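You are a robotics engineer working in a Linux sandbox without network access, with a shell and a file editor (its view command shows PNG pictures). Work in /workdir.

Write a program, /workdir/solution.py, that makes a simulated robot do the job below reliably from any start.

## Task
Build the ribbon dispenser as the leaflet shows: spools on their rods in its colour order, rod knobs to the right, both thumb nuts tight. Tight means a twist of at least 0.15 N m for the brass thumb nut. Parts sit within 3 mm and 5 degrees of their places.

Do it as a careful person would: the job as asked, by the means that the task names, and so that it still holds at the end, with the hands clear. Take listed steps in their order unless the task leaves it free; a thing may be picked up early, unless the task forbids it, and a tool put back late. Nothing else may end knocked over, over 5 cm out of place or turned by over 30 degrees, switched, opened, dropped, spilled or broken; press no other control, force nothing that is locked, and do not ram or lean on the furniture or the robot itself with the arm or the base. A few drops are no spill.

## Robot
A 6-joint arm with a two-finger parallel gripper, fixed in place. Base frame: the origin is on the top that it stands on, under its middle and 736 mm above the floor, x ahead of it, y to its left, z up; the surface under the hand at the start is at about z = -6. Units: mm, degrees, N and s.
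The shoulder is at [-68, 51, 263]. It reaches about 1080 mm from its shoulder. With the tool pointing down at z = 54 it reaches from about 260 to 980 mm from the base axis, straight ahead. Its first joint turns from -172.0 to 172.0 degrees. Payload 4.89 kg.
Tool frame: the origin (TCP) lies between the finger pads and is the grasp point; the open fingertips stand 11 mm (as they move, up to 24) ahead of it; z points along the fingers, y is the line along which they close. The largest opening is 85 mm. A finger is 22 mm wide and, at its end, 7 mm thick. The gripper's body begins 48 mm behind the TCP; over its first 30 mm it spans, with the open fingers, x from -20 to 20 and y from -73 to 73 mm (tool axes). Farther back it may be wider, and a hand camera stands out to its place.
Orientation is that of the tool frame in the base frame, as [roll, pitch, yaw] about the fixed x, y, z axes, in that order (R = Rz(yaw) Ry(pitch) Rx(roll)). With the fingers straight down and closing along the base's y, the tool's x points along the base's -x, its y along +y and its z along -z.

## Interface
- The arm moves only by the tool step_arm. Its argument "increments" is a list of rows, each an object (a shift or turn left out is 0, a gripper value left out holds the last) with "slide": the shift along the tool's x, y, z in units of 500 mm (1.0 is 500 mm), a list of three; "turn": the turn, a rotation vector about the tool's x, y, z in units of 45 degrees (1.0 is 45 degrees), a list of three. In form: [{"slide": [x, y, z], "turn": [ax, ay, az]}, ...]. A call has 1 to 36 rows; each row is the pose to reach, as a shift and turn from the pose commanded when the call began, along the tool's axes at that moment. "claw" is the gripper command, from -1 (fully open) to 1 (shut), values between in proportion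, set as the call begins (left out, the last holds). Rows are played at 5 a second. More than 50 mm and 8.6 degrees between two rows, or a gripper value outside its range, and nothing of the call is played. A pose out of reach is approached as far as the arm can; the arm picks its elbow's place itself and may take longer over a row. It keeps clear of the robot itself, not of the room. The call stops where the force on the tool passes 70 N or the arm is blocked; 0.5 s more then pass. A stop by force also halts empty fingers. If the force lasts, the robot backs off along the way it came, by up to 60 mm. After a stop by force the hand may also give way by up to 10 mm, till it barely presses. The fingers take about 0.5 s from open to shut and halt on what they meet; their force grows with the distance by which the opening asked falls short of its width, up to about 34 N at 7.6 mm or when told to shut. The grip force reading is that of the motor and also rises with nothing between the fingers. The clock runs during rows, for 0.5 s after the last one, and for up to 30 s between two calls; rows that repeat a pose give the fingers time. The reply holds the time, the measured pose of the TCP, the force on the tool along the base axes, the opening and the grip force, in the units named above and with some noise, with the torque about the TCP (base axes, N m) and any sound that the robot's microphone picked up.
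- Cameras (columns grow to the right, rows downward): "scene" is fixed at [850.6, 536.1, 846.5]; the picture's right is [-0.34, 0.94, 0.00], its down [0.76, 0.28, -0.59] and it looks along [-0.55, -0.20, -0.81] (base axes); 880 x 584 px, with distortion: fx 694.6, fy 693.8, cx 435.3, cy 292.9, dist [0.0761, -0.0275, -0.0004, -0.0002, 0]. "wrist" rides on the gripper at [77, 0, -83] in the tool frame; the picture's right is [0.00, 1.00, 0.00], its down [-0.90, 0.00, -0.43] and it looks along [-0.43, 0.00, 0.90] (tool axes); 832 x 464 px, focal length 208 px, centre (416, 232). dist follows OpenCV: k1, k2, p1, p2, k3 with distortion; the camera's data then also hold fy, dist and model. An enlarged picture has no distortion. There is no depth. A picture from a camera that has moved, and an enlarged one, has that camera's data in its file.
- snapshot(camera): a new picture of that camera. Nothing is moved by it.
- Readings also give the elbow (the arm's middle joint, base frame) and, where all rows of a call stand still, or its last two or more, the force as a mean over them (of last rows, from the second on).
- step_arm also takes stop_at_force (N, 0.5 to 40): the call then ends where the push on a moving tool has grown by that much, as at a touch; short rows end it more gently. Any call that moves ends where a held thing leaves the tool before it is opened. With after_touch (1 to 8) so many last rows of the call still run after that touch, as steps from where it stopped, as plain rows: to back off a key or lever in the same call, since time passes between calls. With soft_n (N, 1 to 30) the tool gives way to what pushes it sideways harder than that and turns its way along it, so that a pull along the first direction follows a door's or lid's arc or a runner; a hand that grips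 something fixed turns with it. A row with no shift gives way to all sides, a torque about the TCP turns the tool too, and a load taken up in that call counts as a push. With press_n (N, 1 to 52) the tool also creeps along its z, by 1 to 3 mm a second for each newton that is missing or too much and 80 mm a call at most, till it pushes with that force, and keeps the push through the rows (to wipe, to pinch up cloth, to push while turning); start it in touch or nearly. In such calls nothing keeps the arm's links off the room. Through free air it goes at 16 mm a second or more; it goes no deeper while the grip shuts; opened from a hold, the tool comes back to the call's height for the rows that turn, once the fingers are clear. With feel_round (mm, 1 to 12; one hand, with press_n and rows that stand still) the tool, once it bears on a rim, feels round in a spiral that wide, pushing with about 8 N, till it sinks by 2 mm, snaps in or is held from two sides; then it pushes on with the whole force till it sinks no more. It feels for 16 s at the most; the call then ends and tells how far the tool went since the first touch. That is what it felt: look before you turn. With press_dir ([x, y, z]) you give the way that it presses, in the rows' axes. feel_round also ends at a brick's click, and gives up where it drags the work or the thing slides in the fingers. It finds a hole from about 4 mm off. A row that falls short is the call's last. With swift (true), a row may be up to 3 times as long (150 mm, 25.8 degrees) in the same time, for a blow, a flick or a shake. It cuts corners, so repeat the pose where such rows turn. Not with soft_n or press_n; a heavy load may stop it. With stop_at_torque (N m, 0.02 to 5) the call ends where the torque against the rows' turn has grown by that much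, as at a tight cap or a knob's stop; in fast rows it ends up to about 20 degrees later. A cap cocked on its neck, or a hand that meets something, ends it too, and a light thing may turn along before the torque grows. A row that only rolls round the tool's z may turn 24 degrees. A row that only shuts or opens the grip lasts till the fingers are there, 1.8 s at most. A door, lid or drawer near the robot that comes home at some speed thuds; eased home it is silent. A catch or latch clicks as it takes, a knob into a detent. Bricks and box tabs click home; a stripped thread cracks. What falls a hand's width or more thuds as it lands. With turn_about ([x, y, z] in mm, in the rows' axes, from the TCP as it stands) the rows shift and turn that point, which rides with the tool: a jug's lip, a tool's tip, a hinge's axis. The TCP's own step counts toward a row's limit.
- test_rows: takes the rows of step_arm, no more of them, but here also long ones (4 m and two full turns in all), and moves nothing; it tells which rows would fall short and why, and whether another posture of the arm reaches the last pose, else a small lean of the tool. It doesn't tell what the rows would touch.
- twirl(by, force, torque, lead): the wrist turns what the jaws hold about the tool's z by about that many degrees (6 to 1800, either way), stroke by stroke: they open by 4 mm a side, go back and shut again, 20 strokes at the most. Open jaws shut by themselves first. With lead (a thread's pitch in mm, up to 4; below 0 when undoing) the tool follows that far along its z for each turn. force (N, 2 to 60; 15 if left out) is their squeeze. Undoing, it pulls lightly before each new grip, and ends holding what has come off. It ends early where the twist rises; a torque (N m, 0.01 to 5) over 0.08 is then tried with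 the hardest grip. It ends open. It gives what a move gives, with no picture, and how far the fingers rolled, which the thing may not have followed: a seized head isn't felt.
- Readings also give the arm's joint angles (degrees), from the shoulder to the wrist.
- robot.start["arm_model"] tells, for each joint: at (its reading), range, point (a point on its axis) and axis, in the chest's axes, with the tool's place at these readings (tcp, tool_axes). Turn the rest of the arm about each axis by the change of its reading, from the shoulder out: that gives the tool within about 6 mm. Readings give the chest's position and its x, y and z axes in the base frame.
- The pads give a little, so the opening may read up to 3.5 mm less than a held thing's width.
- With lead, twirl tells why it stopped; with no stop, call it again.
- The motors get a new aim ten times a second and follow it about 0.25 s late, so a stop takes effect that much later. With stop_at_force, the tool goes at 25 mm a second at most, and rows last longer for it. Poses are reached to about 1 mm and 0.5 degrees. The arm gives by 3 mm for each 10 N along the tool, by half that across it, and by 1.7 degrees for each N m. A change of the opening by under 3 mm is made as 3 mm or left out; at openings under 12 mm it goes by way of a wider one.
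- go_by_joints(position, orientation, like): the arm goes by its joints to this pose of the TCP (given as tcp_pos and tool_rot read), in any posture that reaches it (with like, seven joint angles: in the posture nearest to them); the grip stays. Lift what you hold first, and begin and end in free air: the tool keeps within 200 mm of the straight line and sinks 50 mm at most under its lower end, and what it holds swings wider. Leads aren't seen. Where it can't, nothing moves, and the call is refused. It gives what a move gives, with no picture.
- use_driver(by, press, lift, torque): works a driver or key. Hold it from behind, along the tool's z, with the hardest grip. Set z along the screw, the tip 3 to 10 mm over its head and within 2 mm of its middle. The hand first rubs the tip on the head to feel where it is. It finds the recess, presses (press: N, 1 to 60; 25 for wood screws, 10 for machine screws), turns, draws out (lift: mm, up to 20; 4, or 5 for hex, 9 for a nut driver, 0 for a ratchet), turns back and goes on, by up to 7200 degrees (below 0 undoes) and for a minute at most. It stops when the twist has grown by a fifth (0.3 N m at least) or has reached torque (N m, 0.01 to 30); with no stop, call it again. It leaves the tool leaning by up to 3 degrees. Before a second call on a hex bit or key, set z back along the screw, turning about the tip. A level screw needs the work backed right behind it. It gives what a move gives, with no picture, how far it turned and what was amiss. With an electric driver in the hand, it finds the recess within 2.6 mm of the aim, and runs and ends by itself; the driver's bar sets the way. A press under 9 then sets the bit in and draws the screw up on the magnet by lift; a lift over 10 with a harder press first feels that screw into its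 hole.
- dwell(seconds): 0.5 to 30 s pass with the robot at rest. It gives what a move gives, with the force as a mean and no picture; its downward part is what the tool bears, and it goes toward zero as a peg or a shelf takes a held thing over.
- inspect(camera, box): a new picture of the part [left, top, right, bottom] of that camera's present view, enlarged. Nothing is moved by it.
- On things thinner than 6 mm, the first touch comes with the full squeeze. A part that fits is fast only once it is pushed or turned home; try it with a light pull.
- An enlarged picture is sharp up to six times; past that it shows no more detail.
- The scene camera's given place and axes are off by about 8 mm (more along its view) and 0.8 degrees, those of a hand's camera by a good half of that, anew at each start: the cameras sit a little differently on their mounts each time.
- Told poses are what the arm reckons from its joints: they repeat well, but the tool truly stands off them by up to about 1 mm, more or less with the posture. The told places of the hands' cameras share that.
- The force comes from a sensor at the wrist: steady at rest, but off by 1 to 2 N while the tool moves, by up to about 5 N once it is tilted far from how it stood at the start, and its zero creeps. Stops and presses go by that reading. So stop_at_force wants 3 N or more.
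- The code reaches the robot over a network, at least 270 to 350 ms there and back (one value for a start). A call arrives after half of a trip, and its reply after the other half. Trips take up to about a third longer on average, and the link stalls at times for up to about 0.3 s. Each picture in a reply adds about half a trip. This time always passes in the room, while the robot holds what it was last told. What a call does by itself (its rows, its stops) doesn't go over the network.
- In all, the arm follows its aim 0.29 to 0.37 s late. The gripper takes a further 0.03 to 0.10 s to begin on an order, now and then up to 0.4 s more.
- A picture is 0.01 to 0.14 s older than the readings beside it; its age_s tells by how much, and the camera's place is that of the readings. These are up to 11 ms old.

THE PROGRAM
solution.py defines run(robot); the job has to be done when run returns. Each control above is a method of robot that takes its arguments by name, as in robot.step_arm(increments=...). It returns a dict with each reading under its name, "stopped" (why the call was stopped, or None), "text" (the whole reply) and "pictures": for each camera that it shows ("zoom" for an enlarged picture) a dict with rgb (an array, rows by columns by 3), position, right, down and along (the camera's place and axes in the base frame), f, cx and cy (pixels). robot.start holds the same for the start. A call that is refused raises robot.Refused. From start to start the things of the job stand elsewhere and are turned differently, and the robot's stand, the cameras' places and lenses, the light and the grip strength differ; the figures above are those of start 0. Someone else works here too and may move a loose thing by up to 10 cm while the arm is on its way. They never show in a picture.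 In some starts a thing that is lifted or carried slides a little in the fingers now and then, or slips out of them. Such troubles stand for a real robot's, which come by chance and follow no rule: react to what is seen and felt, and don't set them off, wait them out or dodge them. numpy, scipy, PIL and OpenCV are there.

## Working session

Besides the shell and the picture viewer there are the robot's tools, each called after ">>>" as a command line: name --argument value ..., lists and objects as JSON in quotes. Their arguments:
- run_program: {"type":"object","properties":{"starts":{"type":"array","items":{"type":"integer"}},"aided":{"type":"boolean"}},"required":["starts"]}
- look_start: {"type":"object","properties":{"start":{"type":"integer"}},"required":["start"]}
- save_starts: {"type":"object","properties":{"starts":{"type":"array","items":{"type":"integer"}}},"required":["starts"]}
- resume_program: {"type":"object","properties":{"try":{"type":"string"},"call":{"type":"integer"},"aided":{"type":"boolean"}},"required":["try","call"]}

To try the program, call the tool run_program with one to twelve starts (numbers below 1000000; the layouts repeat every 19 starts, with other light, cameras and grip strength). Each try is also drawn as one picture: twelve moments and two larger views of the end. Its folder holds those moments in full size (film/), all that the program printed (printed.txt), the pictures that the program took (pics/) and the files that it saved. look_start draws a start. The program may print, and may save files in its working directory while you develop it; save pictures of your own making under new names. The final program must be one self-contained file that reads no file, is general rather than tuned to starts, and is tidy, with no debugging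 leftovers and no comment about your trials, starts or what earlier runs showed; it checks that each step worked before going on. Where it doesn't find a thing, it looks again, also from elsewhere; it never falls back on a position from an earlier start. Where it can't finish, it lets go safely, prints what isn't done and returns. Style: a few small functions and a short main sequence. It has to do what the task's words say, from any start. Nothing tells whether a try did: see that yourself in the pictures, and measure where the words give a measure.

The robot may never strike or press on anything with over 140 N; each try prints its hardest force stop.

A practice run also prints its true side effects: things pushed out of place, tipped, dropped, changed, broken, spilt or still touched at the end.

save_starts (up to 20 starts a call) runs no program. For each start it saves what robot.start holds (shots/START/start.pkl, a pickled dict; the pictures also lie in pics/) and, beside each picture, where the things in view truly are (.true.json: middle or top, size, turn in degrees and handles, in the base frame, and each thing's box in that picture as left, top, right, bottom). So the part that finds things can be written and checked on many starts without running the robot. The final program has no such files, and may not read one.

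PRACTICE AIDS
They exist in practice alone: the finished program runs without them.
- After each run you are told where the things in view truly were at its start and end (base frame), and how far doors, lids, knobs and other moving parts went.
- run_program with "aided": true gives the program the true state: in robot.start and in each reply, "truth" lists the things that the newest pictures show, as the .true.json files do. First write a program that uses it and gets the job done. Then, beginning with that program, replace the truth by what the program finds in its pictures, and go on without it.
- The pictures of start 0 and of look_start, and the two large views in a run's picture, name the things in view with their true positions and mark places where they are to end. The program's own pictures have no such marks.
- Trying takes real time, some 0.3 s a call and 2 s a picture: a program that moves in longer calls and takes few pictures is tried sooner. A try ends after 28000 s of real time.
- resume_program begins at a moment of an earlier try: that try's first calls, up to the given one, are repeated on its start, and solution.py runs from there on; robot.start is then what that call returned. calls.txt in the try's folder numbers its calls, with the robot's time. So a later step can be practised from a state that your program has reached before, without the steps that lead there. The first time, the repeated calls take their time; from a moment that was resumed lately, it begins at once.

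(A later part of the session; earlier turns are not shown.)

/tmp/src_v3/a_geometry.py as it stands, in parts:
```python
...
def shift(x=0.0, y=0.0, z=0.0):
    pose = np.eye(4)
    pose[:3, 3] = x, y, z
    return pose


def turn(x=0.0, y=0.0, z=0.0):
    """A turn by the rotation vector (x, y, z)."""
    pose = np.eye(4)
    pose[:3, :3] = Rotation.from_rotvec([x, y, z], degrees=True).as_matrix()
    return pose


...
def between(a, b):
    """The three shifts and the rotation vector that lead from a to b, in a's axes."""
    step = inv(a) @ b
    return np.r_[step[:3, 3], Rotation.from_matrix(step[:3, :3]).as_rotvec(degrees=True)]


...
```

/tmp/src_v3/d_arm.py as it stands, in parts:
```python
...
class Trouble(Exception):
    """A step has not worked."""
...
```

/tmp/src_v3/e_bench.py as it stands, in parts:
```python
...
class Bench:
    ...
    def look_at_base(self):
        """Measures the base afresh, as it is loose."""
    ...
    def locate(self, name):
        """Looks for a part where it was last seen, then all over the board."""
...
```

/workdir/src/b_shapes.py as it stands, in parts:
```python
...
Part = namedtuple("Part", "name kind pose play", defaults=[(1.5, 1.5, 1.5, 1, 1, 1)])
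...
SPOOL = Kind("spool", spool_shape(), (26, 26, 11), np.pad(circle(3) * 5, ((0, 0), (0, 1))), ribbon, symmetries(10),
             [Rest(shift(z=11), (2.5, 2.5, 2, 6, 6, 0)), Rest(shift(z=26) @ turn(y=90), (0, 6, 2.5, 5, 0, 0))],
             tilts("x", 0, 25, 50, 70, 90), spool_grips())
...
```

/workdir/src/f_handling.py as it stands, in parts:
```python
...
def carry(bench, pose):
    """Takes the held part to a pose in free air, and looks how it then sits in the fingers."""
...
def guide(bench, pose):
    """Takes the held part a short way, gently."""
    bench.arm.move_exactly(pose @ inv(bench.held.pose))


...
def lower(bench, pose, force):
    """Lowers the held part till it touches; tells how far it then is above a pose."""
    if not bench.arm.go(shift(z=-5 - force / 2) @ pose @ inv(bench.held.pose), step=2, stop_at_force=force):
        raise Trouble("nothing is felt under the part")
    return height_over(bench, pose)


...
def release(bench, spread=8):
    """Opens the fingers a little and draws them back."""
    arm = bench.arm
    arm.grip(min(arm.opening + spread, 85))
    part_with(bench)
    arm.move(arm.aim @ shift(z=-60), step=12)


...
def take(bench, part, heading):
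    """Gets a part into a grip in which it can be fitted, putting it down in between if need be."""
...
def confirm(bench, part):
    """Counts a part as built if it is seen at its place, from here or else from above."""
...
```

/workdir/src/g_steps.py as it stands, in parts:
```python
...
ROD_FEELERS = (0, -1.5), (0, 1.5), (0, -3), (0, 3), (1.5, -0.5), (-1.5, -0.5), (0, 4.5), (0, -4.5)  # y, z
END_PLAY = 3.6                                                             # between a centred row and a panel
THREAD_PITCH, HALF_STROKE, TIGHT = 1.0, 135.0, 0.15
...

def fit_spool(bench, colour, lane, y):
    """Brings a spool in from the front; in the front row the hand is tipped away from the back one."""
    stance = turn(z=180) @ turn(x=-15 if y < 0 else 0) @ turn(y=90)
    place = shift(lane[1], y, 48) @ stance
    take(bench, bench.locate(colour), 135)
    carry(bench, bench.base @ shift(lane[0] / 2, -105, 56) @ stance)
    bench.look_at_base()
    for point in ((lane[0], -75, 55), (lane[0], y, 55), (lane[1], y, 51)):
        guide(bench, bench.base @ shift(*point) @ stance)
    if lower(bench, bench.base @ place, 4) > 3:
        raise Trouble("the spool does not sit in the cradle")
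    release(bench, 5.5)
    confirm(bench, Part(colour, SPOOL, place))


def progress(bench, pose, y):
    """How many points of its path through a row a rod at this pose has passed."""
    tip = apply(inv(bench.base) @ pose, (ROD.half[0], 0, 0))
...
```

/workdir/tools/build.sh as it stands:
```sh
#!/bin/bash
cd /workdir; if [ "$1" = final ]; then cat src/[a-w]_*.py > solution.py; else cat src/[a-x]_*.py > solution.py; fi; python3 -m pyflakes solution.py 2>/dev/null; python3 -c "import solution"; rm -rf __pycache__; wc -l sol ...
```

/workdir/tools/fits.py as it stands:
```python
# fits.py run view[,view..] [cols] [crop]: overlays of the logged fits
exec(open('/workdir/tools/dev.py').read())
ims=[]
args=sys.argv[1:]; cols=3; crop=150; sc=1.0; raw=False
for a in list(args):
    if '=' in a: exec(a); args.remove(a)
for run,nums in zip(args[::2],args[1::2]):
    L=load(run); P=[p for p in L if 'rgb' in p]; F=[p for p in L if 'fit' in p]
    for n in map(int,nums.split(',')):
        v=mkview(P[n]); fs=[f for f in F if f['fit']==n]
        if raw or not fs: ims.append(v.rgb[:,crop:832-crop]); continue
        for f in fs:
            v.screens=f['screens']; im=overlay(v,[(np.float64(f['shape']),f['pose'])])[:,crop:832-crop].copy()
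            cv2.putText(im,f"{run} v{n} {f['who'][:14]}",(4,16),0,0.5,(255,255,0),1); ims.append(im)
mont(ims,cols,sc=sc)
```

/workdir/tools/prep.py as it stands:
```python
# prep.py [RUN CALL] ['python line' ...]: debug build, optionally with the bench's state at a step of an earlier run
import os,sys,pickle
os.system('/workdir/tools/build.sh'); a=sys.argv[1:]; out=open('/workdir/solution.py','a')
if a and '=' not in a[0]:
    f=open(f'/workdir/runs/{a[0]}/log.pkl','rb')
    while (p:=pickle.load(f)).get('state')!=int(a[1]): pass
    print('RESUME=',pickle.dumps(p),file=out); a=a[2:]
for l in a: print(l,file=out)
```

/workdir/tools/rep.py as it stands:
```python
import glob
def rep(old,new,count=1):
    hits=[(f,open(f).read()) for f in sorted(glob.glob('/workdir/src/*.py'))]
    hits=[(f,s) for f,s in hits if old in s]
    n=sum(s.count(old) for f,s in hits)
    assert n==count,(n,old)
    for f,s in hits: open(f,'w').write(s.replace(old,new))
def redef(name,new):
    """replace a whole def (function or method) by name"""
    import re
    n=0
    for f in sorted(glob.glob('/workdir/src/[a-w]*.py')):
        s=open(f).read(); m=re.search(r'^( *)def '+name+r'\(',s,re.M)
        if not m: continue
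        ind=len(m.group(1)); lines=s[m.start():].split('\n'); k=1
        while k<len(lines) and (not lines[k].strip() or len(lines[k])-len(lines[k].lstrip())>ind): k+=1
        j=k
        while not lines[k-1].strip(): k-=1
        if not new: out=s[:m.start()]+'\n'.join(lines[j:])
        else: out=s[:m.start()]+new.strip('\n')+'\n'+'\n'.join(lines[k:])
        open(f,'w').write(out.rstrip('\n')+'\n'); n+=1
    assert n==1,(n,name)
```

>>> run_program --starts '[2005]' --aided true

```text
start 2005: the program ran to its end; ended at 1922 s after 853 calls; force stops 0; side effects: none; picture: runs/044_start2005/film.png
truly, at the start (base frame, mm): green side panel middle [328.0, 201.0, 28.0], turned 5.0 degrees; green side panel middle [383.0, 206.0, 28.0], turned 5.0 degrees; spool rod middle [672.0, 223.0, 14.0], turned -175.0 degrees; spool rod middle [727.0, 227.0, 14.0], turned -175.0 degrees; pink ribbon spool middle [309.0, 79.0, 8.0], turned 5.0 degrees; red ribbon spool middle [773.0, 105.0, 8.0], turned 5.0 degrees; yellow ribbon spool middle [653.0, 11.0, 8.0], turned 159.0 degrees; teal ribbon spool middle [420.0, -55.0, 6.0], turned -9.0 degrees; purple ribbon spool middle [679.0, 97.0, 8.0], turned 5.0 degrees; blue ribbon spool middle [398.0, 92.0, 8.0], turned 5.0 degrees; guide bar middle [782.0, 236.0, 13.0], turned 95.0 degrees; brass thumb nut middle [467.0, 24.0, 4.0], turned -123.0 degrees; brass thumb nut middle [571.0, 42.0, 4.0], turned -106.0 degrees
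truly, at the end (base frame, mm): green side panel middle [491.0, 173.0, 34.0], turned 5.0 degrees; green side panel middle [572.0, 180.0, 34.0], turned 5.0 degrees; spool rod middle [534.0, 207.0, 50.0], turned -85.0 degrees; spool rod middle [539.0, 147.0, 50.0], turned -85.0 degrees; pink ribbon spool middle [512.0, 145.0, 48.0], turned -85.0 degrees; red ribbon spool middle [534.0, 147.0, 48.0], turned 95.0 degrees; yellow ribbon spool middle [556.0, 148.0, 48.0], turned -85.0 degrees; teal ribbon spool middle [507.0, 205.0, 48.0], turned -85.0 degrees; purple ribbon spool middle [529.0, 207.0, 48.0], turned 94.0 degrees; blue ribbon spool middle [551.0, 209.0, 48.0], turned -85.0 degrees; guide bar middle [539.0, 89.0, 31.0], turned -176.0 degrees; brass thumb nut middle [489.0, 86.0, 43.0], turned -123.0 degrees; brass thumb nut middle [588.0, 94.0, 43.0], turned -115.0 degrees; dispenser base middle [533.0, 160.0, 22.0], turned 5.0 degrees; cream work board middle [535.0, 134.0, 2.0], turned 5.0 degrees; leaflet middle [567.0, 455.0, 123.0], turned 4.0 degrees
right panel: the base is not where it was.
left panel: the base is not where it was.
purple spool: the base is not where it was.
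rod of the teal spool's row: the base is not where it was.
red spool: the base is not where it was.
guide bar: the base is not where it was.
left nut: the base is not where it was.
The dispenser is built.
```

```bash
cd /workdir && tail -3 runs/038_start13/solution.py | cut -c1-200; python3 tools/prep.py 'CHANCE=dict(panel=0.4,spool=0.25,rod=0.5,bar=0.8,nut=0.5)' 'MAXDROPS=1'
```

```text
Arm.play=_iplay
CHANCE=dict(panel=.6,spool=.15,rod=1,bar=1,nut=1)
MAXDROPS=1
1576 solution.py
```

>>> run_program --starts '[2025,2045,2065,2085]' --aided true

```text
start 2025: the program ran to its end; ended at 1813 s after 810 calls; force stops 0; side effects: none; picture: runs/045_start2025/film.png
truly, at the start (base frame, mm): green side panel middle [76.0, 364.0, 34.0], turned 48.0 degrees; green side panel middle [113.0, 405.0, 34.0], turned 48.0 degrees; spool rod middle [311.0, 615.0, 19.0], turned -132.0 degrees; spool rod middle [348.0, 657.0, 19.0], turned -132.0 degrees; pink ribbon spool middle [146.0, 262.0, 13.0], turned 48.0 degrees; red ribbon spool middle [466.0, 600.0, 13.0], turned 48.0 degrees; yellow ribbon spool middle [463.0, 469.0, 13.0], turned 48.0 degrees; teal ribbon spool middle [327.0, 290.0, 13.0], turned 119.0 degrees; purple ribbon spool middle [403.0, 529.0, 13.0], turned 48.0 degrees; blue ribbon spool middle [202.0, 332.0, 13.0], turned 48.0 degrees; guide bar middle [382.0, 701.0, 19.0], turned 138.0 degrees; brass thumb nut middle [360.0, 378.0, 10.0], turned 1.0 degrees; brass thumb nut middle [381.0, 430.0, 10.0], turned -155.0 degrees; leaflet middle [-6.0, 604.0, 129.0], turned 43.0 degrees; dispenser base middle [254.0, 474.0, 27.0], turned 48.0 degrees; cream work board middle [272.0, 457.0, 7.0], turned 48.0 degrees
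truly, at the end (base frame, mm): green side panel middle [214.0, 454.0, 40.0], turned 48.0 degrees; green side panel middle [268.0, 515.0, 40.0], turned 48.0 degrees; spool rod middle [222.0, 509.0, 55.0], turned 138.0 degrees; spool rod middle [268.0, 470.0, 55.0], turned -42.0 degrees; pink ribbon spool middle [248.0, 449.0, 54.0], turned 138.0 degrees; red ribbon spool middle [263.0, 465.0, 54.0], turned 138.0 degrees; yellow ribbon spool middle [278.0, 481.0, 54.0], turned 138.0 degrees; teal ribbon spool middle [203.0, 488.0, 54.0], turned -42.0 degrees; purple ribbon spool middle [218.0, 505.0, 54.0], turned 138.0 degrees; blue ribbon spool middle [233.0, 521.0, 54.0], turned 138.0 degrees; guide bar middle [305.0, 426.0, 37.0], turned -133.0 degrees; brass thumb nut middle [339.0, 464.0, 49.0], turned -5.0 degrees; brass thumb nut middle [273.0, 389.0, 49.0], turned -147.0 degrees; dispenser base middle [254.0, 473.0, 27.0], turned 48.0 degrees; cream work board middle [273.0, 457.0, 7.0], turned 48.0 degrees; leaflet middle [-6.0, 604.0, 129.0], turned 43.0 degrees
blue spool: the part is not in the fingers.
right nut: the part is not in the fingers.
The dispenser is built.

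start 2045: the program ran to its end; ended at 1461 s after 698 calls; force stops 0; side effects: none; picture: runs/045_start2045/film.png
truly, at the start (base frame, mm): green side panel middle [322.0, 177.0, 36.0], turned 2.0 degrees; green side panel middle [377.0, 179.0, 36.0], turned 2.0 degrees; spool rod middle [667.0, 183.0, 21.0], turned -178.0 degrees; spool rod middle [721.0, 185.0, 21.0], turned -178.0 degrees; pink ribbon spool middle [297.0, 56.0, 15.0], turned 2.0 degrees; red ribbon spool middle [760.0, 52.0, 15.0], turned 173.0 degrees; yellow ribbon spool middle [666.0, -29.0, 15.0], turned 2.0 degrees; teal ribbon spool middle [330.0, -89.0, 14.0], turned -82.0 degrees; purple ribbon spool middle [670.0, 74.0, 15.0], turned 83.0 degrees; blue ribbon spool middle [387.0, 64.0, 15.0], turned 2.0 degrees; guide bar middle [777.0, 191.0, 21.0], turned 92.0 degrees; brass thumb nut middle [469.0, -22.0, 12.0], turned -114.0 degrees; brass thumb nut middle [590.0, -44.0, 12.0], turned 169.0 degrees
truly, at the end (base frame, mm): green side panel middle [483.0, 140.0, 42.0], turned 2.0 degrees; green side panel middle [564.0, 143.0, 42.0], turned 2.0 degrees; spool rod middle [528.0, 172.0, 57.0], turned -88.0 degrees; spool rod middle [529.0, 112.0, 57.0], turned -88.0 degrees; pink ribbon spool middle [502.0, 110.0, 56.0], turned 92.0 degrees; red ribbon spool middle [524.0, 111.0, 56.0], turned -88.0 degrees; yellow ribbon spool middle [546.0, 112.0, 56.0], turned 92.0 degrees; teal ribbon spool middle [501.0, 171.0, 56.0], turned 92.0 degrees; purple ribbon spool middle [523.0, 172.0, 56.0], turned 92.0 degrees; blue ribbon spool middle [545.0, 173.0, 56.0], turned 92.0 degrees; guide bar middle [527.0, 55.0, 39.0], turned -177.0 degrees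; brass thumb nut middle [477.0, 53.0, 51.0], turned -120.0 degrees; brass thumb nut middle [577.0, 57.0, 51.0], turned 150.0 degrees; dispenser base middle [524.0, 125.0, 29.0], turned 2.0 degrees; cream work board middle [526.0, 100.0, 9.0], turned 2.0 degrees; leaflet middle [500.0, 398.0, 131.0], turned -3.0 degrees
The dispenser is built.

start 2065: the program ran to its end; ended at 1687 s after 763 calls; force stops 0; side effects: none; picture: runs/045_start2065/film.png
truly, at the start (base frame, mm): green side panel middle [356.0, 150.0, 33.0], turned -2.0 degrees; green side panel middle [411.0, 148.0, 33.0], turned -2.0 degrees; spool rod middle [700.0, 127.0, 18.0], turned 178.0 degrees; spool rod middle [755.0, 125.0, 18.0], turned 178.0 degrees; pink ribbon spool middle [321.0, 31.0, 12.0], turned -2.0 degrees; red ribbon spool middle [757.0, 7.0, 12.0], turned 83.0 degrees; yellow ribbon spool middle [682.0, -83.0, 12.0], turned -2.0 degrees; teal ribbon spool middle [422.0, -60.0, 12.0], turned -175.0 degrees; purple ribbon spool middle [690.0, 2.0, 12.0], turned -2.0 degrees; blue ribbon spool middle [411.0, 32.0, 12.0], turned -2.0 degrees; guide bar middle [810.0, 127.0, 18.0], turned 88.0 degrees; brass thumb nut middle [561.0, -61.0, 9.0], turned 54.0 degrees; brass thumb nut middle [612.0, -63.0, 9.0], turned 38.0 degrees; dispenser base middle [553.0, 82.0, 26.0], turned -2.0 degrees; leaflet middle [639.0, 344.0, 128.0], turned -1.0 degrees; cream work board middle [552.0, 57.0, 6.0], turned -2.0 degrees
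truly, at the end (base frame, mm): green side panel middle [513.0, 100.0, 39.0], turned -2.0 degrees; green side panel middle [595.0, 97.0, 39.0], turned -3.0 degrees; spool rod middle [561.0, 129.0, 54.0], turned -92.0 degrees; spool rod middle [558.0, 68.0, 54.0], turned -92.0 degrees; pink ribbon spool middle [531.0, 69.0, 52.0], turned 88.0 degrees; red ribbon spool middle [553.0, 68.0, 52.0], turned 87.0 degrees; yellow ribbon spool middle [575.0, 67.0, 52.0], turned 87.0 degrees; teal ribbon spool middle [534.0, 130.0, 52.0], turned 88.0 degrees; purple ribbon spool middle [556.0, 129.0, 52.0], turned 88.0 degrees; blue ribbon spool middle [578.0, 128.0, 52.0], turned -92.0 degrees; guide bar middle [551.0, 12.0, 36.0], turned 178.0 degrees; brass thumb nut middle [501.0, 14.0, 48.0], turned -58.0 degrees; brass thumb nut middle [601.0, 10.0, 48.0], turned 29.0 degrees; dispenser base middle [553.0, 82.0, 26.0], turned -2.0 degrees; cream work board middle [553.0, 57.0, 6.0], turned -2.0 degrees; leaflet middle [639.0, 344.0, 128.0], turned -1.0 degrees
The dispenser is built.

start 2085: the program ran to its end; ended at 2950 s after 1235 calls; force stops 0; side effects: rib purple on the floor; picture: runs/045_start2085/film.png
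truly, at the start (base frame, mm): green side panel middle [141.0, 357.0, 28.0], turned 41.0 degrees; green side panel middle [183.0, 393.0, 28.0], turned 41.0 degrees; spool rod middle [408.0, 575.0, 13.0], turned -139.0 degrees; spool rod middle [449.0, 611.0, 13.0], turned -139.0 degrees; pink ribbon spool middle [197.0, 247.0, 7.0], turned 41.0 degrees; red ribbon spool middle [559.0, 539.0, 7.0], turned 41.0 degrees; yellow ribbon spool middle [518.0, 406.0, 7.0], turned 75.0 degrees; teal ribbon spool middle [327.0, 168.0, 6.0], turned -18.0 degrees; purple ribbon spool middle [487.0, 477.0, 7.0], turned 41.0 degrees; blue ribbon spool middle [274.0, 334.0, 7.0], turned 132.0 degrees; guide bar middle [489.0, 651.0, 13.0], turned 131.0 degrees; brass thumb nut middle [345.0, 298.0, 4.0], turned -141.0 degrees; brass thumb nut middle [456.0, 352.0, 4.0], turned 41.0 degrees; leaflet middle [149.0, 648.0, 123.0], turned 37.0 degrees
truly, at the end (base frame, mm): green side panel middle [290.0, 429.0, 34.0], turned 41.0 degrees; green side panel middle [351.0, 482.0, 34.0], turned 41.0 degrees; spool rod middle [408.0, 575.0, 13.0], turned -139.0 degrees; spool rod middle [449.0, 611.0, 13.0], turned -139.0 degrees; pink ribbon spool middle [197.0, 247.0, 7.0], turned 41.0 degrees; red ribbon spool middle [559.0, 539.0, 7.0], turned 41.0 degrees; yellow ribbon spool middle [518.0, 406.0, 7.0], turned 75.0 degrees; teal ribbon spool middle [282.0, 461.0, 44.0], turned 131.0 degrees; purple ribbon spool middle [955.0, -281.0, -714.0], turned 130.0 degrees; blue ribbon spool middle [274.0, 334.0, 7.0], turned 132.0 degrees; guide bar middle [489.0, 651.0, 13.0], turned 131.0 degrees; brass thumb nut middle [345.0, 298.0, 4.0], turned -141.0 degrees; brass thumb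 nut middle [456.0, 352.0, 4.0], turned 41.0 degrees; dispenser base middle [332.0, 442.0, 21.0], turned 41.0 degrees; cream work board middle [348.0, 424.0, 1.0], turned 41.0 degrees; leaflet middle [149.0, 648.0, 123.0], turned 37.0 degrees
purple spool: the part is not to be found.
purple spool: the part is not to be found.
purple spool: the part is not to be found.
purple spool: the part is not to be found.
purple spool: the part is not to be found.
purple spool: the part is not to be found.
purple spool: the part is not to be found.
purple spool: the part is not to be found.
purple spool: the part is not to be found.
Not done: purple spool, blue spool, rod of the teal spool's row, pink spool, red spool, yellow spool, rod of the pink spool's row, guide bar, left nut, right nut
```

```bash
cd /workdir && grep -n -B12 -A6 "INJECT purple" runs/045_start2085/debug.txt | tr -s ' ' | cut -c1-150; python3 tools/ev.py runs/045_start20[246]5 | cut -c1-250; grep -h -A14 "INJECT \(teal\|purple\|blue\|pink\|red\|yellow\)" runs/0[34]*/debug.txt | grep "INJECT \(teal\|purple\|blue\|pink\|red\|yellow\)\|EXAMINE" | tr -s ' ' | sed 's/EXAMINE.*true/   ->/' | awk '/INJECT/{if(l)print l; l=$0; n=0; next} {if(n++==0) l=l $0} END{print l}' | cut -c1-90; n=$(grep "look_at_base<inspect" runs/045_start2025/debug.txt | head -1 | sed 's/.*FIT v\([0-9]*\).*/\1/'); python3 tools/fits.py 045_start2025 $n raw=True cols=1 crop=100
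```

```text
173- #198 t474 lower<insert [ 150.4 -100.1 33. ] F [ 2.3 1. -0.8] Tz 0.12 op 52.0 STOP
174- #199 t476 grip<release [ 150.3 -100. 33. ] F [ 2.2 1.3 -1.5] Tz 0.1 op 66.0 
175- #200 t479 release<put_down [ 120.7 -130.1 75.7] F [ 2. 1.5 -1.5] Tz 0.06 op 66.0 
176- PICK purple grip 0 [160. -90. 40.5] [86.3 -0. -0. -0. ]
177- #202 t486 travel<hover_over [157.1 -93.5 150.1] F [ 0.2 -0.3 -0.1] Tz 0.02 op 72.0 
178- #203 t488 travel<hover_over [160.2 -90.3 95.8] F [0.3 0.2 0.5] Tz 0.02 op 72.0 
179- FIT v52 hover_over<pick 0.93 [160.5 -89.6 26. ] d [ 0. 0.1 -0.6 -0.4 0. 0. ] -true purple rib [ 0.2 -1.3 0.6] tilt 90
180- #205 t491 pick<pick [160.5 -90.5 90.5] F [ 0.6 0. -0.3] Tz 0.03 op 72.0 
181- #206 t494 move_exactly<pick [160.1 -89.7 40.2] F [0.1 0.3 0. ] Tz 0.02 op 72.0 
182- #207 t496 grip<pick [160.1 -89.7 40.5] F [0.4 0. 0.1] Tz 0.01 op 52.0 
183- FIT v53 pick<pick 0.95 [160.8 -89.7 25.6] d [ 0.4 -0.5 0.2 0.2 -0.2 -0. ] -true purple rib [ 0.5 -1.3 0.2] tilt 90
184- #210 t503 carry<fit_spool [ 1.7 -105.6 82.5] F [ 0.9 -0.1 -0.6] Tz 0.01 op 52.0 
185:INJECT purple [ 1.4 -105.1 68. ]
186- #211 t504 carry<fit_spool [ 1.1 -105.2 71.1] F [-0.1 -0.1 0.1] Tz 0.02 op 57.6 
187-PRINT purple spool: a move was stopped (None).
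188- #212 t506 grip<release [ 1.1 -105.2 71. ] F [0. 0. 0.2] Tz 0.0 op 65.5 heard: thud
189- #213 t509 release<let_go [ 1.3 -105.6 131.3] F [ 0.7 -0.3 -0.4] Tz 0.0 op 65.5 
190-STEP fit_spool purple 47 3 call 213
191- #215 t512 travel<views_of [ 91.7 -120.4 241.3] F [-0.9 -0.8 -0.9] Tz -0.03 op 85.2 
045_start2025 pan -0.4/0.6 pan 0.1/0.9 rod 0.3/0.9 rod 2.1/2.2 pin 1.6/2.2 red 0.1/1.1 yel -1.5/1.7 tea 0.5/1.2 pur -0.3/1.3 blu -1.9/2.1 bar -0.8/1.1 nut 0.2/1.0 nut 0.3/0.7  rods -0.3,-2.8,-1.4 1.,-1.7,-0.1 0.6,-2.1,0.5 0.9,-1.7,1.0 0.8,-1.3,-0.1 0
045_start2045 pan 0.0/0.8 pan 0.1/0.7 rod 0.6/0.7 rod -0.5/0.5 pin 1.0/1.7 red -0.5/1.2 yel -2.0/2.2 tea 2.1/2.2 pur 0.6/0.8 blu -0.8/1.0 bar 0.6/0.7 nut 0.5/0.8 nut 0.6/0.8  rods 0.2,-2.5,-1.2 0.9,-1.6,-0.7 1.,-1.7,-1.0 1.9,-0.7,0.4 1.2,-1.6,-0.6->[
045_start2065 pan -0.1/0.7 pan 1.0/1.2 rod 1.4/1.4 rod 0.5/1.0 pin 2.0/2.2 red 0.5/1.2 yel -1.0/1.7 tea 2.8/2.9!! pur 1.4/1.4 blu -0.1/0.5 bar 0.4/0.7 nut 0.4/0.7 nut 0.5/0.8  rods 1.4,-1.2,0.3 1.3,-1.7,-0.1 1.4,-0.6,0.6 1.2,-1.5,-0.1->[0.7, -0.1] sp
INJECT purple [ 4.8 42.7 54.9]    -> (array([ 5.9, 46.5, 48.1]), 90)
INJECT purple [ 3.1 -63.9 58. ]    -> (array([ 38.7, -124. , 11.1]), 0)
INJECT pink [ -8.7 -104.9 79.2]    -> (array([ -12.6, -117.9, 40.1]), 90)
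INJECT red [ 240.3 -106.2 41.9]    -> (array([245.8, -86.7, 25.1]), 90)
INJECT red [245.6 -86.4 33.5]    -> (array([244.3, -85.4, 25.1]), 90)
INJECT yellow [ 132.5 -158.8 28.9]    -> (array([ 128.4, -165.1, 11.1]), 0)
INJECT yellow [ 128.9 -165.1 22.7]    -> (array([ 129.1, -164.4, 11.1]), 0)
INJECT teal [-131. -203.7 21.8]    -> [-131. -204. 10.]t11
INJECT purple [105.3 -93.3 49.4]    -> [111. -88. 11.]t0
INJECT teal [-142.8 -155.6 41.1]    -> [-139. -152. 26.]t90
INJECT purple [117.2 -75.7 51.6]    -> [132. -69. 27.]t90
INJECT blue [-140.1 -68. 41.1]    -> [-121. -84. 12.]t0
INJECT pink [-211.6 -58. 26.5]    -> [-209. -61. 12.]t0
INJECT red [ 162.6 -123.2 49.8]    -> [ 163. -108. 26.]t90
INJECT blue [ 12.3 -77.5 58.3]    -> [ 14. -132. 25.]t90
INJECT pink [-161.6 -128.3 43.3]    -> [-158. -120. 26.]t90
INJECT purple [ 4.4 -20.6 55.2]    -> [ 4. -12. 48.]t90
INJECT pink [-160.1 -149.9 34.2]    -> [-161. -150. 27.]t90
INJECT yellow [ 140.4 -149.7 41.5]    -> [ 139. -149. 27.]t90
INJECT teal [-166.4 -109.3 59.5]    -> [-155. -69. 11.]t0
INJECT pink [-230.6 -59.4 23. ]    -> [-230. -59. 11.]t0
INJECT red [159.9 -89.5 27.1]    -> [152. -89. 26.]t90
INJECT red [ 13.3 -103.6 66.1]    -> [ 15. -124. 26.]t90
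INJECT blue [-140.2 -69.5 35.1]    -> [-141. -72. 26.]t90
INJECT pink [-14.8 -83.7 54.7]    -> [-16. -74. 48.]t90
INJECT teal [ -55.9 -120.8 53.2]    -> [ -53. -114. 32.]t98
INJECT purple [145.6 -60.1 31.1]    -> [155. -55. 10.]t0
INJECT pink [-162.2 -128. 43.1]    -> [-160. -118. 25.]t90
INJECT red [165. -90.4 44.3]    -> [163. -88. 25.]t90
INJECT purple [140.6 -99.1 40.8]    -> [ 135. -106. 25.]t90
INJECT teal [-166.9 -168.4 39. ]    -> [-167. -198. 10.]t13
INJECT purple [ 1.4 -105.1 68. ]    -> [ -9. -955. -711.]t90
```

View /tmp/m.png

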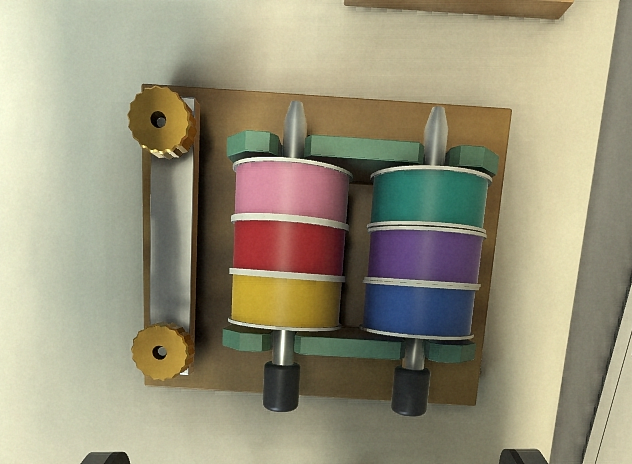

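```bash
cd /workdir && python3 - <<'E'
exec(open('tools/rep.py').read())
rep('END_PLAY = 3.6 ','END_PLAY = 3.8 ')
redef('fit_spool','''
def fit_spool(bench, colour, lane, y):
    """Brings a spool round the base and in from the front; in the front row the hand tips away from the back one."""
    stance = turn(z=180) @ turn(x=-15 if y < 0 else 0) @ turn(y=90)
    place = shift(lane[1], y, 48) @ stance
    take(bench, bench.locate(colour), 135)
    side = np.clip(between(bench.base, bench.held.part.pose)[0], -100, 100)
    for point in ((side, -123, 34), (lane[0], -123, 55)):
        carry(bench, bench.base @ shift(*point) @ stance)
    bench.look_at_base()
    for point in ((lane[0], -75, 55), (lane[0], y, 55), (lane[1], y, 51)):
        guide(bench, bench.base @ shift(*point) @ stance)
    if lower(bench, bench.base @ place, 4) > 3:
        raise Trouble("the spool does not sit in the cradle")
    release(bench, 5.5)
    confirm(bench, Part(colour, SPOOL, place))
''')
E
grep -n "carry(" src/*.py
```

```text
src/f_handling.py:153:def carry(bench, pose):
src/f_handling.py:202:    carry(bench, shift(z=21) @ pose)
src/g_steps.py:27:    carry(bench, bench.base @ shift(z=22) @ place)
src/g_steps.py:41:        carry(bench, bench.base @ shift(*point) @ stance)
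src/g_steps.py:117:        carry(bench, bench.base @ shift(118, 0, 22) @ place @ turn(y=15))
src/g_steps.py:132:    carry(bench, bench.base @ shift(120, -60, 10) @ place)
src/g_steps.py:133:    carry(bench, bench.base @ shift(z=28) @ place)
src/g_steps.py:184:        carry(bench, bench.base @ shift(z=20) @ place)
```

```bash
cd /workdir && ls && cat tools/build.sh && cat tools/prep.py && wc -l src/*.py
```

```text
pics
runs
shots
solution.py
src
start0
tools
#!/bin/bash
cd /workdir; if [ "$1" = final ]; then cat src/[a-w]_*.py > solution.py; else cat src/[a-x]_*.py > solution.py; fi; python3 -m pyflakes solution.py 2>/dev/null; python3 -c "import solution"; rm -rf __pycache__; wc -l solution.py
# prep.py [RUN CALL] ['python line' ...]: debug build, optionally with the bench's state at a step of an earlier run
import os,sys,pickle
os.system('/workdir/tools/build.sh'); a=sys.argv[1:]; out=open('/workdir/solution.py','a')
if a and '=' not in a[0]:
    f=open(f'/workdir/runs/{a[0]}/log.pkl','rb')
    while (p:=pickle.load(f)).get('state')!=int(a[1]): pass
    print('RESUME=',pickle.dumps(p),file=out); a=a[2:]
for l in a: print(l,file=out)
   67 src/a_geometry.py
  288 src/b_shapes.py
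  281 src/c_vision.py
  146 src/d_arm.py
  176 src/e_bench.py
  252 src/f_handling.py
  240 src/g_steps.py
  128 src/x_debug.py
 1578 total
```

```bash
cd /workdir && cat src/g_steps.py
```

```text
# ---------------------------------------------------------------- the leaflet's steps

ROWS = {47: ("teal", "purple", "blue"), -13: ("pink", "red", "yellow")}    # by y, from left to right
SPOOL_LANES = (-18, -24.5), (5, -1.5), (23, 22.5)                          # x on the way down and at rest
ROD_PATH = ((50, 56, 15), (39, 52.5, 15), (33, 51, 15), (27, 51.2, 15), (22, 52.3, 9), (12, 50.2, 8), (4, 51, 5.5),
            (-11, 50.2, 4.5), (-19, 51.2, 3), (-30, 54.3, 0), (-65.7, 54.3, 0))   # tip: x, z, slope
ROD_FEELERS = (0, -1.5), (0, 1.5), (0, -3), (0, 3), (1.5, -0.5), (-1.5, -0.5), (0, 4.5), (0, -4.5)  # y, z
END_PLAY = 3.8                                                             # between a centred row and a panel
THREAD_PITCH, HALF_STROKE, TIGHT = 1.0, 135.0, 0.15
TRIES = 10


def get_bearings(bench):
    if bench.base is None:
        bench.sight_base()
    bench.calibrate()
    for place in LOOKOUTS[2::-1]:
        bench.survey(bench.board @ shift(*place))
    bench.racks = [(bench.on_board(part.pose) @ shift(x), half) for part in bench.loose for x, half in part.kind.rack]


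def fit_panel(bench, x):
    take(bench, bench.locate("panel"), 270)
    place = shift(x, 17, 37.5) @ turn(z=270 if bench.held.grip is PANEL.grips[0] else 90)
    carry(bench, bench.base @ shift(z=22) @ place)
    bench.look_at_base()
    insert(bench, bench.base @ place, 14, 8)
    release(bench)
    confirm(bench, Part("panel", PANEL, place))


def fit_spool(bench, colour, lane, y):
    """Brings a spool round the base and in from the front; in the front row the hand tips away from the back one."""
    stance = turn(z=180) @ turn(x=-15 if y < 0 else 0) @ turn(y=90)
    place = shift(lane[1], y, 48) @ stance
    take(bench, bench.locate(colour), 135)
    side = np.clip(between(bench.base, bench.held.part.pose)[0], -100, 100)
    for point in ((side, -123, 34), (lane[0], -123, 55)):
        carry(bench, bench.base @ shift(*point) @ stance)
    bench.look_at_base()
    for point in ((lane[0], -75, 55), (lane[0], y, 55), (lane[1], y, 51)):
        guide(bench, bench.base @ shift(*point) @ stance)
    if lower(bench, bench.base @ place, 4) > 3:
        raise Trouble("the spool does not sit in the cradle")
    release(bench, 5.5)
    confirm(bench, Part(colour, SPOOL, place))


def progress(bench, pose, y):
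    """How many points of its path through a row a rod at this pose has passed."""
    tip = apply(inv(bench.base) @ pose, (ROD.half[0], 0, 0))
    in_row = norm(tip[1:] - (y, 55)) < 14 and pose[:3, 0] @ bench.base[:3, 0] < -0.8
    return sum(x > tip[0] for x, *_ in ROD_PATH) if in_row else 0


def thread(bench, y):
    """Feeds the held rod through a row of spools; backs it out again if it finds no way."""
    def feed(index, feeler, force):
        x, z, slope = ROD_PATH[index]
        pose = bench.base @ shift(x, y + feeler[0], z + feeler[1]) @ turn(z=180) @ turn(y=slope) @ shift(-ROD.half[0])
        return not bench.arm.go(pose @ inv(bench.held.pose), step=3, stop_at_force=force)

    reached = farthest = progress(bench, bench.arm.pose @ bench.held.pose, y) - 1
    feeler, feelers = (0, 0), list(ROD_FEELERS)
    while reached < len(ROD_PATH) - 1:
        if feed(reached + 1, feeler, 3.5):
            reached += 1
            if reached > farthest + 1:
                farthest, feelers = reached, list(ROD_FEELERS)
        elif not still_holding(bench):
            raise Trouble("the part is not in the fingers")
        elif feelers:
            feeler, reached = feelers.pop(0), max(reached - 1, 0)
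            feed(reached, feeler, 6)
        else:
            for index in range(reached, -1, -1):
                feed(index, (0, 0), 10)
            raise Trouble("the rod catches")


def draw_rod(bench, rod, rod_error, spool_error):
    """Shifts a rod by its knob. If its spools are not off by as much, it first runs them against a panel."""
    arm, along, lead = bench.arm, bench.base[:3, 0], rod_error - spool_error
    arm.move_exactly(bench.base @ shift(rod_error) @ rod.pose @ ROD.grips[0].tool)
    arm.grip(0)
    if abs(lead) > 1.8:
        arm.nudge(along, -rod_error - np.copysign(END_PLAY, lead))
        arm.nudge(along, np.copysign(END_PLAY, lead))
    else:
        arm.nudge(along, -spool_error)
    release(bench)


def centre_row(bench, y):
    """Draws a rod along till it and the spools that ride on it are all close to their places."""
    left, _, right, rod = (part for part in bench.built if part.pose[1, 3] == y)
    grip = ROD.grips[0]
    for distance in (60, 70, 80, 65, 75):
        bench.travel(bench.base @ rod.pose @ grip.tool @ shift(z=-distance), opening=grip.opening)
        bench.look_at_base()
        errors = np.array([misfit(bench, part)[0] for part in (rod, left, right)])
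        if abs(errors).max() < 1.9:
            return
        if np.isfinite(errors).all():
            draw_rod(bench, rod, errors[0], errors[1:].mean())


def fit_rod(bench, y):
    """The rod drags the spools against the left panel; so it goes in a little too far and brings them back."""
    place, rod = shift(5, y, 53) @ turn(z=180), bench.locate("rod")
    if "rod" in bench.lost and not progress(bench, rod.pose, y):
        confirm(bench, bench.built.pop())
    take(bench, rod, 180)
    if not progress(bench, bench.held.part.pose, y):
        carry(bench, bench.base @ shift(118, 0, 22) @ place @ turn(y=15))
        bench.look_at_base()
    thread(bench, y)
    bench.arm.go(shift(z=-1) @ bench.arm.aim, stop_at_force=3)
    bench.arm.nudge(bench.base[:3, 0], END_PLAY)
    release(bench)
    bench.built[-3:] = [spool._replace(pose=shift(x, y, 51.5) @ turn(y=90))
                        for spool, x in zip(bench.built[-3:], (-23.5, 0, 23.5))]
    confirm(bench, Part("rod", ROD, place, (6, 1, 1.5, 1, 1, 1)))
    centre_row(bench, y)


def fit_bar(bench):
    place = shift(0, -70, 34.5) @ turn(z=180)
    take(bench, bench.locate("bar"), 180)
    carry(bench, bench.base @ shift(120, -60, 10) @ place)
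    carry(bench, bench.base @ shift(z=28) @ place)
    bench.look_at_base()
    insert(bench, bench.base @ place, 20, 5)
    release(bench)
    confirm(bench, Part("bar", BAR, place))


def roll(arm, angle, step, sink=0.0, **options):
    """Turns the tool about its own z."""
    count = int(abs(angle) / step) + 1
    return arm.play(np.linspace(np.zeros(6), (0, 0, sink, 0, 0, angle), count + 1)[1:], **options)


def tighten(arm, zero):
    """Turns on by degrees till the twist is twice what counts as tight; returns the greatest twist."""
    twists = [0.0]
    while len(twists) < 18 and twists[-1] < 2 * TIGHT:
        roll(arm, 3, 5)
        twists.append(arm.reply["ft_torque"][2] - zero)
    return max(twists)


def screw_down(arm):
    """Runs the held nut down in strokes with a light grip, then tightens it with a firm one."""
    home = homeward(arm.pose)
    start = shift(z=2) @ shift(*arm.pose[:3, 3]) @ pointing(home + HALF_STROKE)
    light_grip = np.interp(arm.reply["finger_force"], (20, 30), (19.5, 23.5))
    for count in range(14):
        before = heading_and_tilt(arm.aim)[0]
        stroke = max(before - home + HALF_STROKE, 0)
        seated = roll(arm, stroke, 15, THREAD_PITCH * stroke / 360, stop_at_torque=0.1) or count > 8
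        after = heading_and_tilt(arm.aim)[0]
        start = shift(z=THREAD_PITCH * (after - before) / 360) @ start
        arm.grip(31)
        arm.move(shift(z=8) @ arm.aim)      # the open fingers have to pass over a panel's corner
        roll(arm, after - home - HALF_STROKE, 24)
        arm.move(shift(z=8) @ start, start)
        zero = arm.reply["ft_torque"][2]
        arm.grip(0 if seated else light_grip)
        if abs(arm.opening - NUT.grips[0].width) > 3.5:
            raise Trouble("the nut is not on its stud")
        if seated and tighten(arm, zero) > 1.35 * TIGHT:
            return
    raise Trouble("the nut does not get tight")


def fit_nut(bench, stud):
    heading = homeward(bench.base @ stud) + HALF_STROKE - bearing(bench.base[:, 0])
    place = stud @ shift(z=46.5) @ turn(z=heading)
    take(bench, bench.locate("nut"), heading)
    if apart(bench.held.part.pose, bench.base @ stud) > 3:
        carry(bench, bench.base @ shift(z=20) @ place)
        bench.look_at_base()
        insert(bench, bench.base @ shift(z=6) @ place, 5, 4)
    part_with(bench)
    screw_down(bench.arm)
    release(bench, 5.5)
    confirm(bench, Part("nut", NUT, place))


def steps():
    yield "right panel", fit_panel, (40.5,)
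    yield "left panel", fit_panel, (-40.5,)
    for y, colours in ROWS.items():
        for colour, lane in zip(colours, SPOOL_LANES):
            yield f"{colour} spool", fit_spool, (colour, lane, y)
        yield f"rod of the {colours[0]} spool's row", fit_rod, (y,)
    yield "guide bar", fit_bar, ()
    yield "left nut", fit_nut, (STUDS[0],)
    yield "right nut", fit_nut, (STUDS[1],)


def build(bench):
    """Works through the steps, beginning one anew if it goes wrong; returns the titles of those left."""
    tries = Counter()
    while (todo := list(steps())[len(bench.built):]) and tries[todo[0][0]] < TRIES:
        title, step, arguments = todo[0]
        tries[title] += 1
        try:
            if not bench.racks:
                get_bearings(bench)
            step(bench, *arguments)
        except Trouble as trouble:
            print(f"{title}: {trouble}.")
            let_go(bench)
    return [title for title, *_ in todo]


def inspect_work(bench):
    """Lifts the hand clear and looks at the dispenser; returns the titles of the parts that are not at their places."""
    doubtful = [(title, part) for (title, *_), part in zip(steps(), bench.built)]
    for lean, swing in ((15, 0), (15, 90), (15, -90)):
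        with suppress(Trouble):
            if doubtful:
                bench.travel(gaze(bench.base @ shift(z=50), 220, lean, swing), opening=85)
                bench.look_at_base()
                doubtful = [(title, part) for title, part in doubtful if norm(misfit(bench, part)) > 3]
    return [title for title, _ in doubtful]


def run(robot):
    bench = Bench(robot)
    left = build(bench)
    for rod in (part for part in bench.built if part.kind is ROD):
        with suppress(Trouble):
            centre_row(bench, rod.pose[1, 3])
    left = inspect_work(bench) + left
    print("Not done: " + ", ".join(left) if left else "The dispenser is built.")
```

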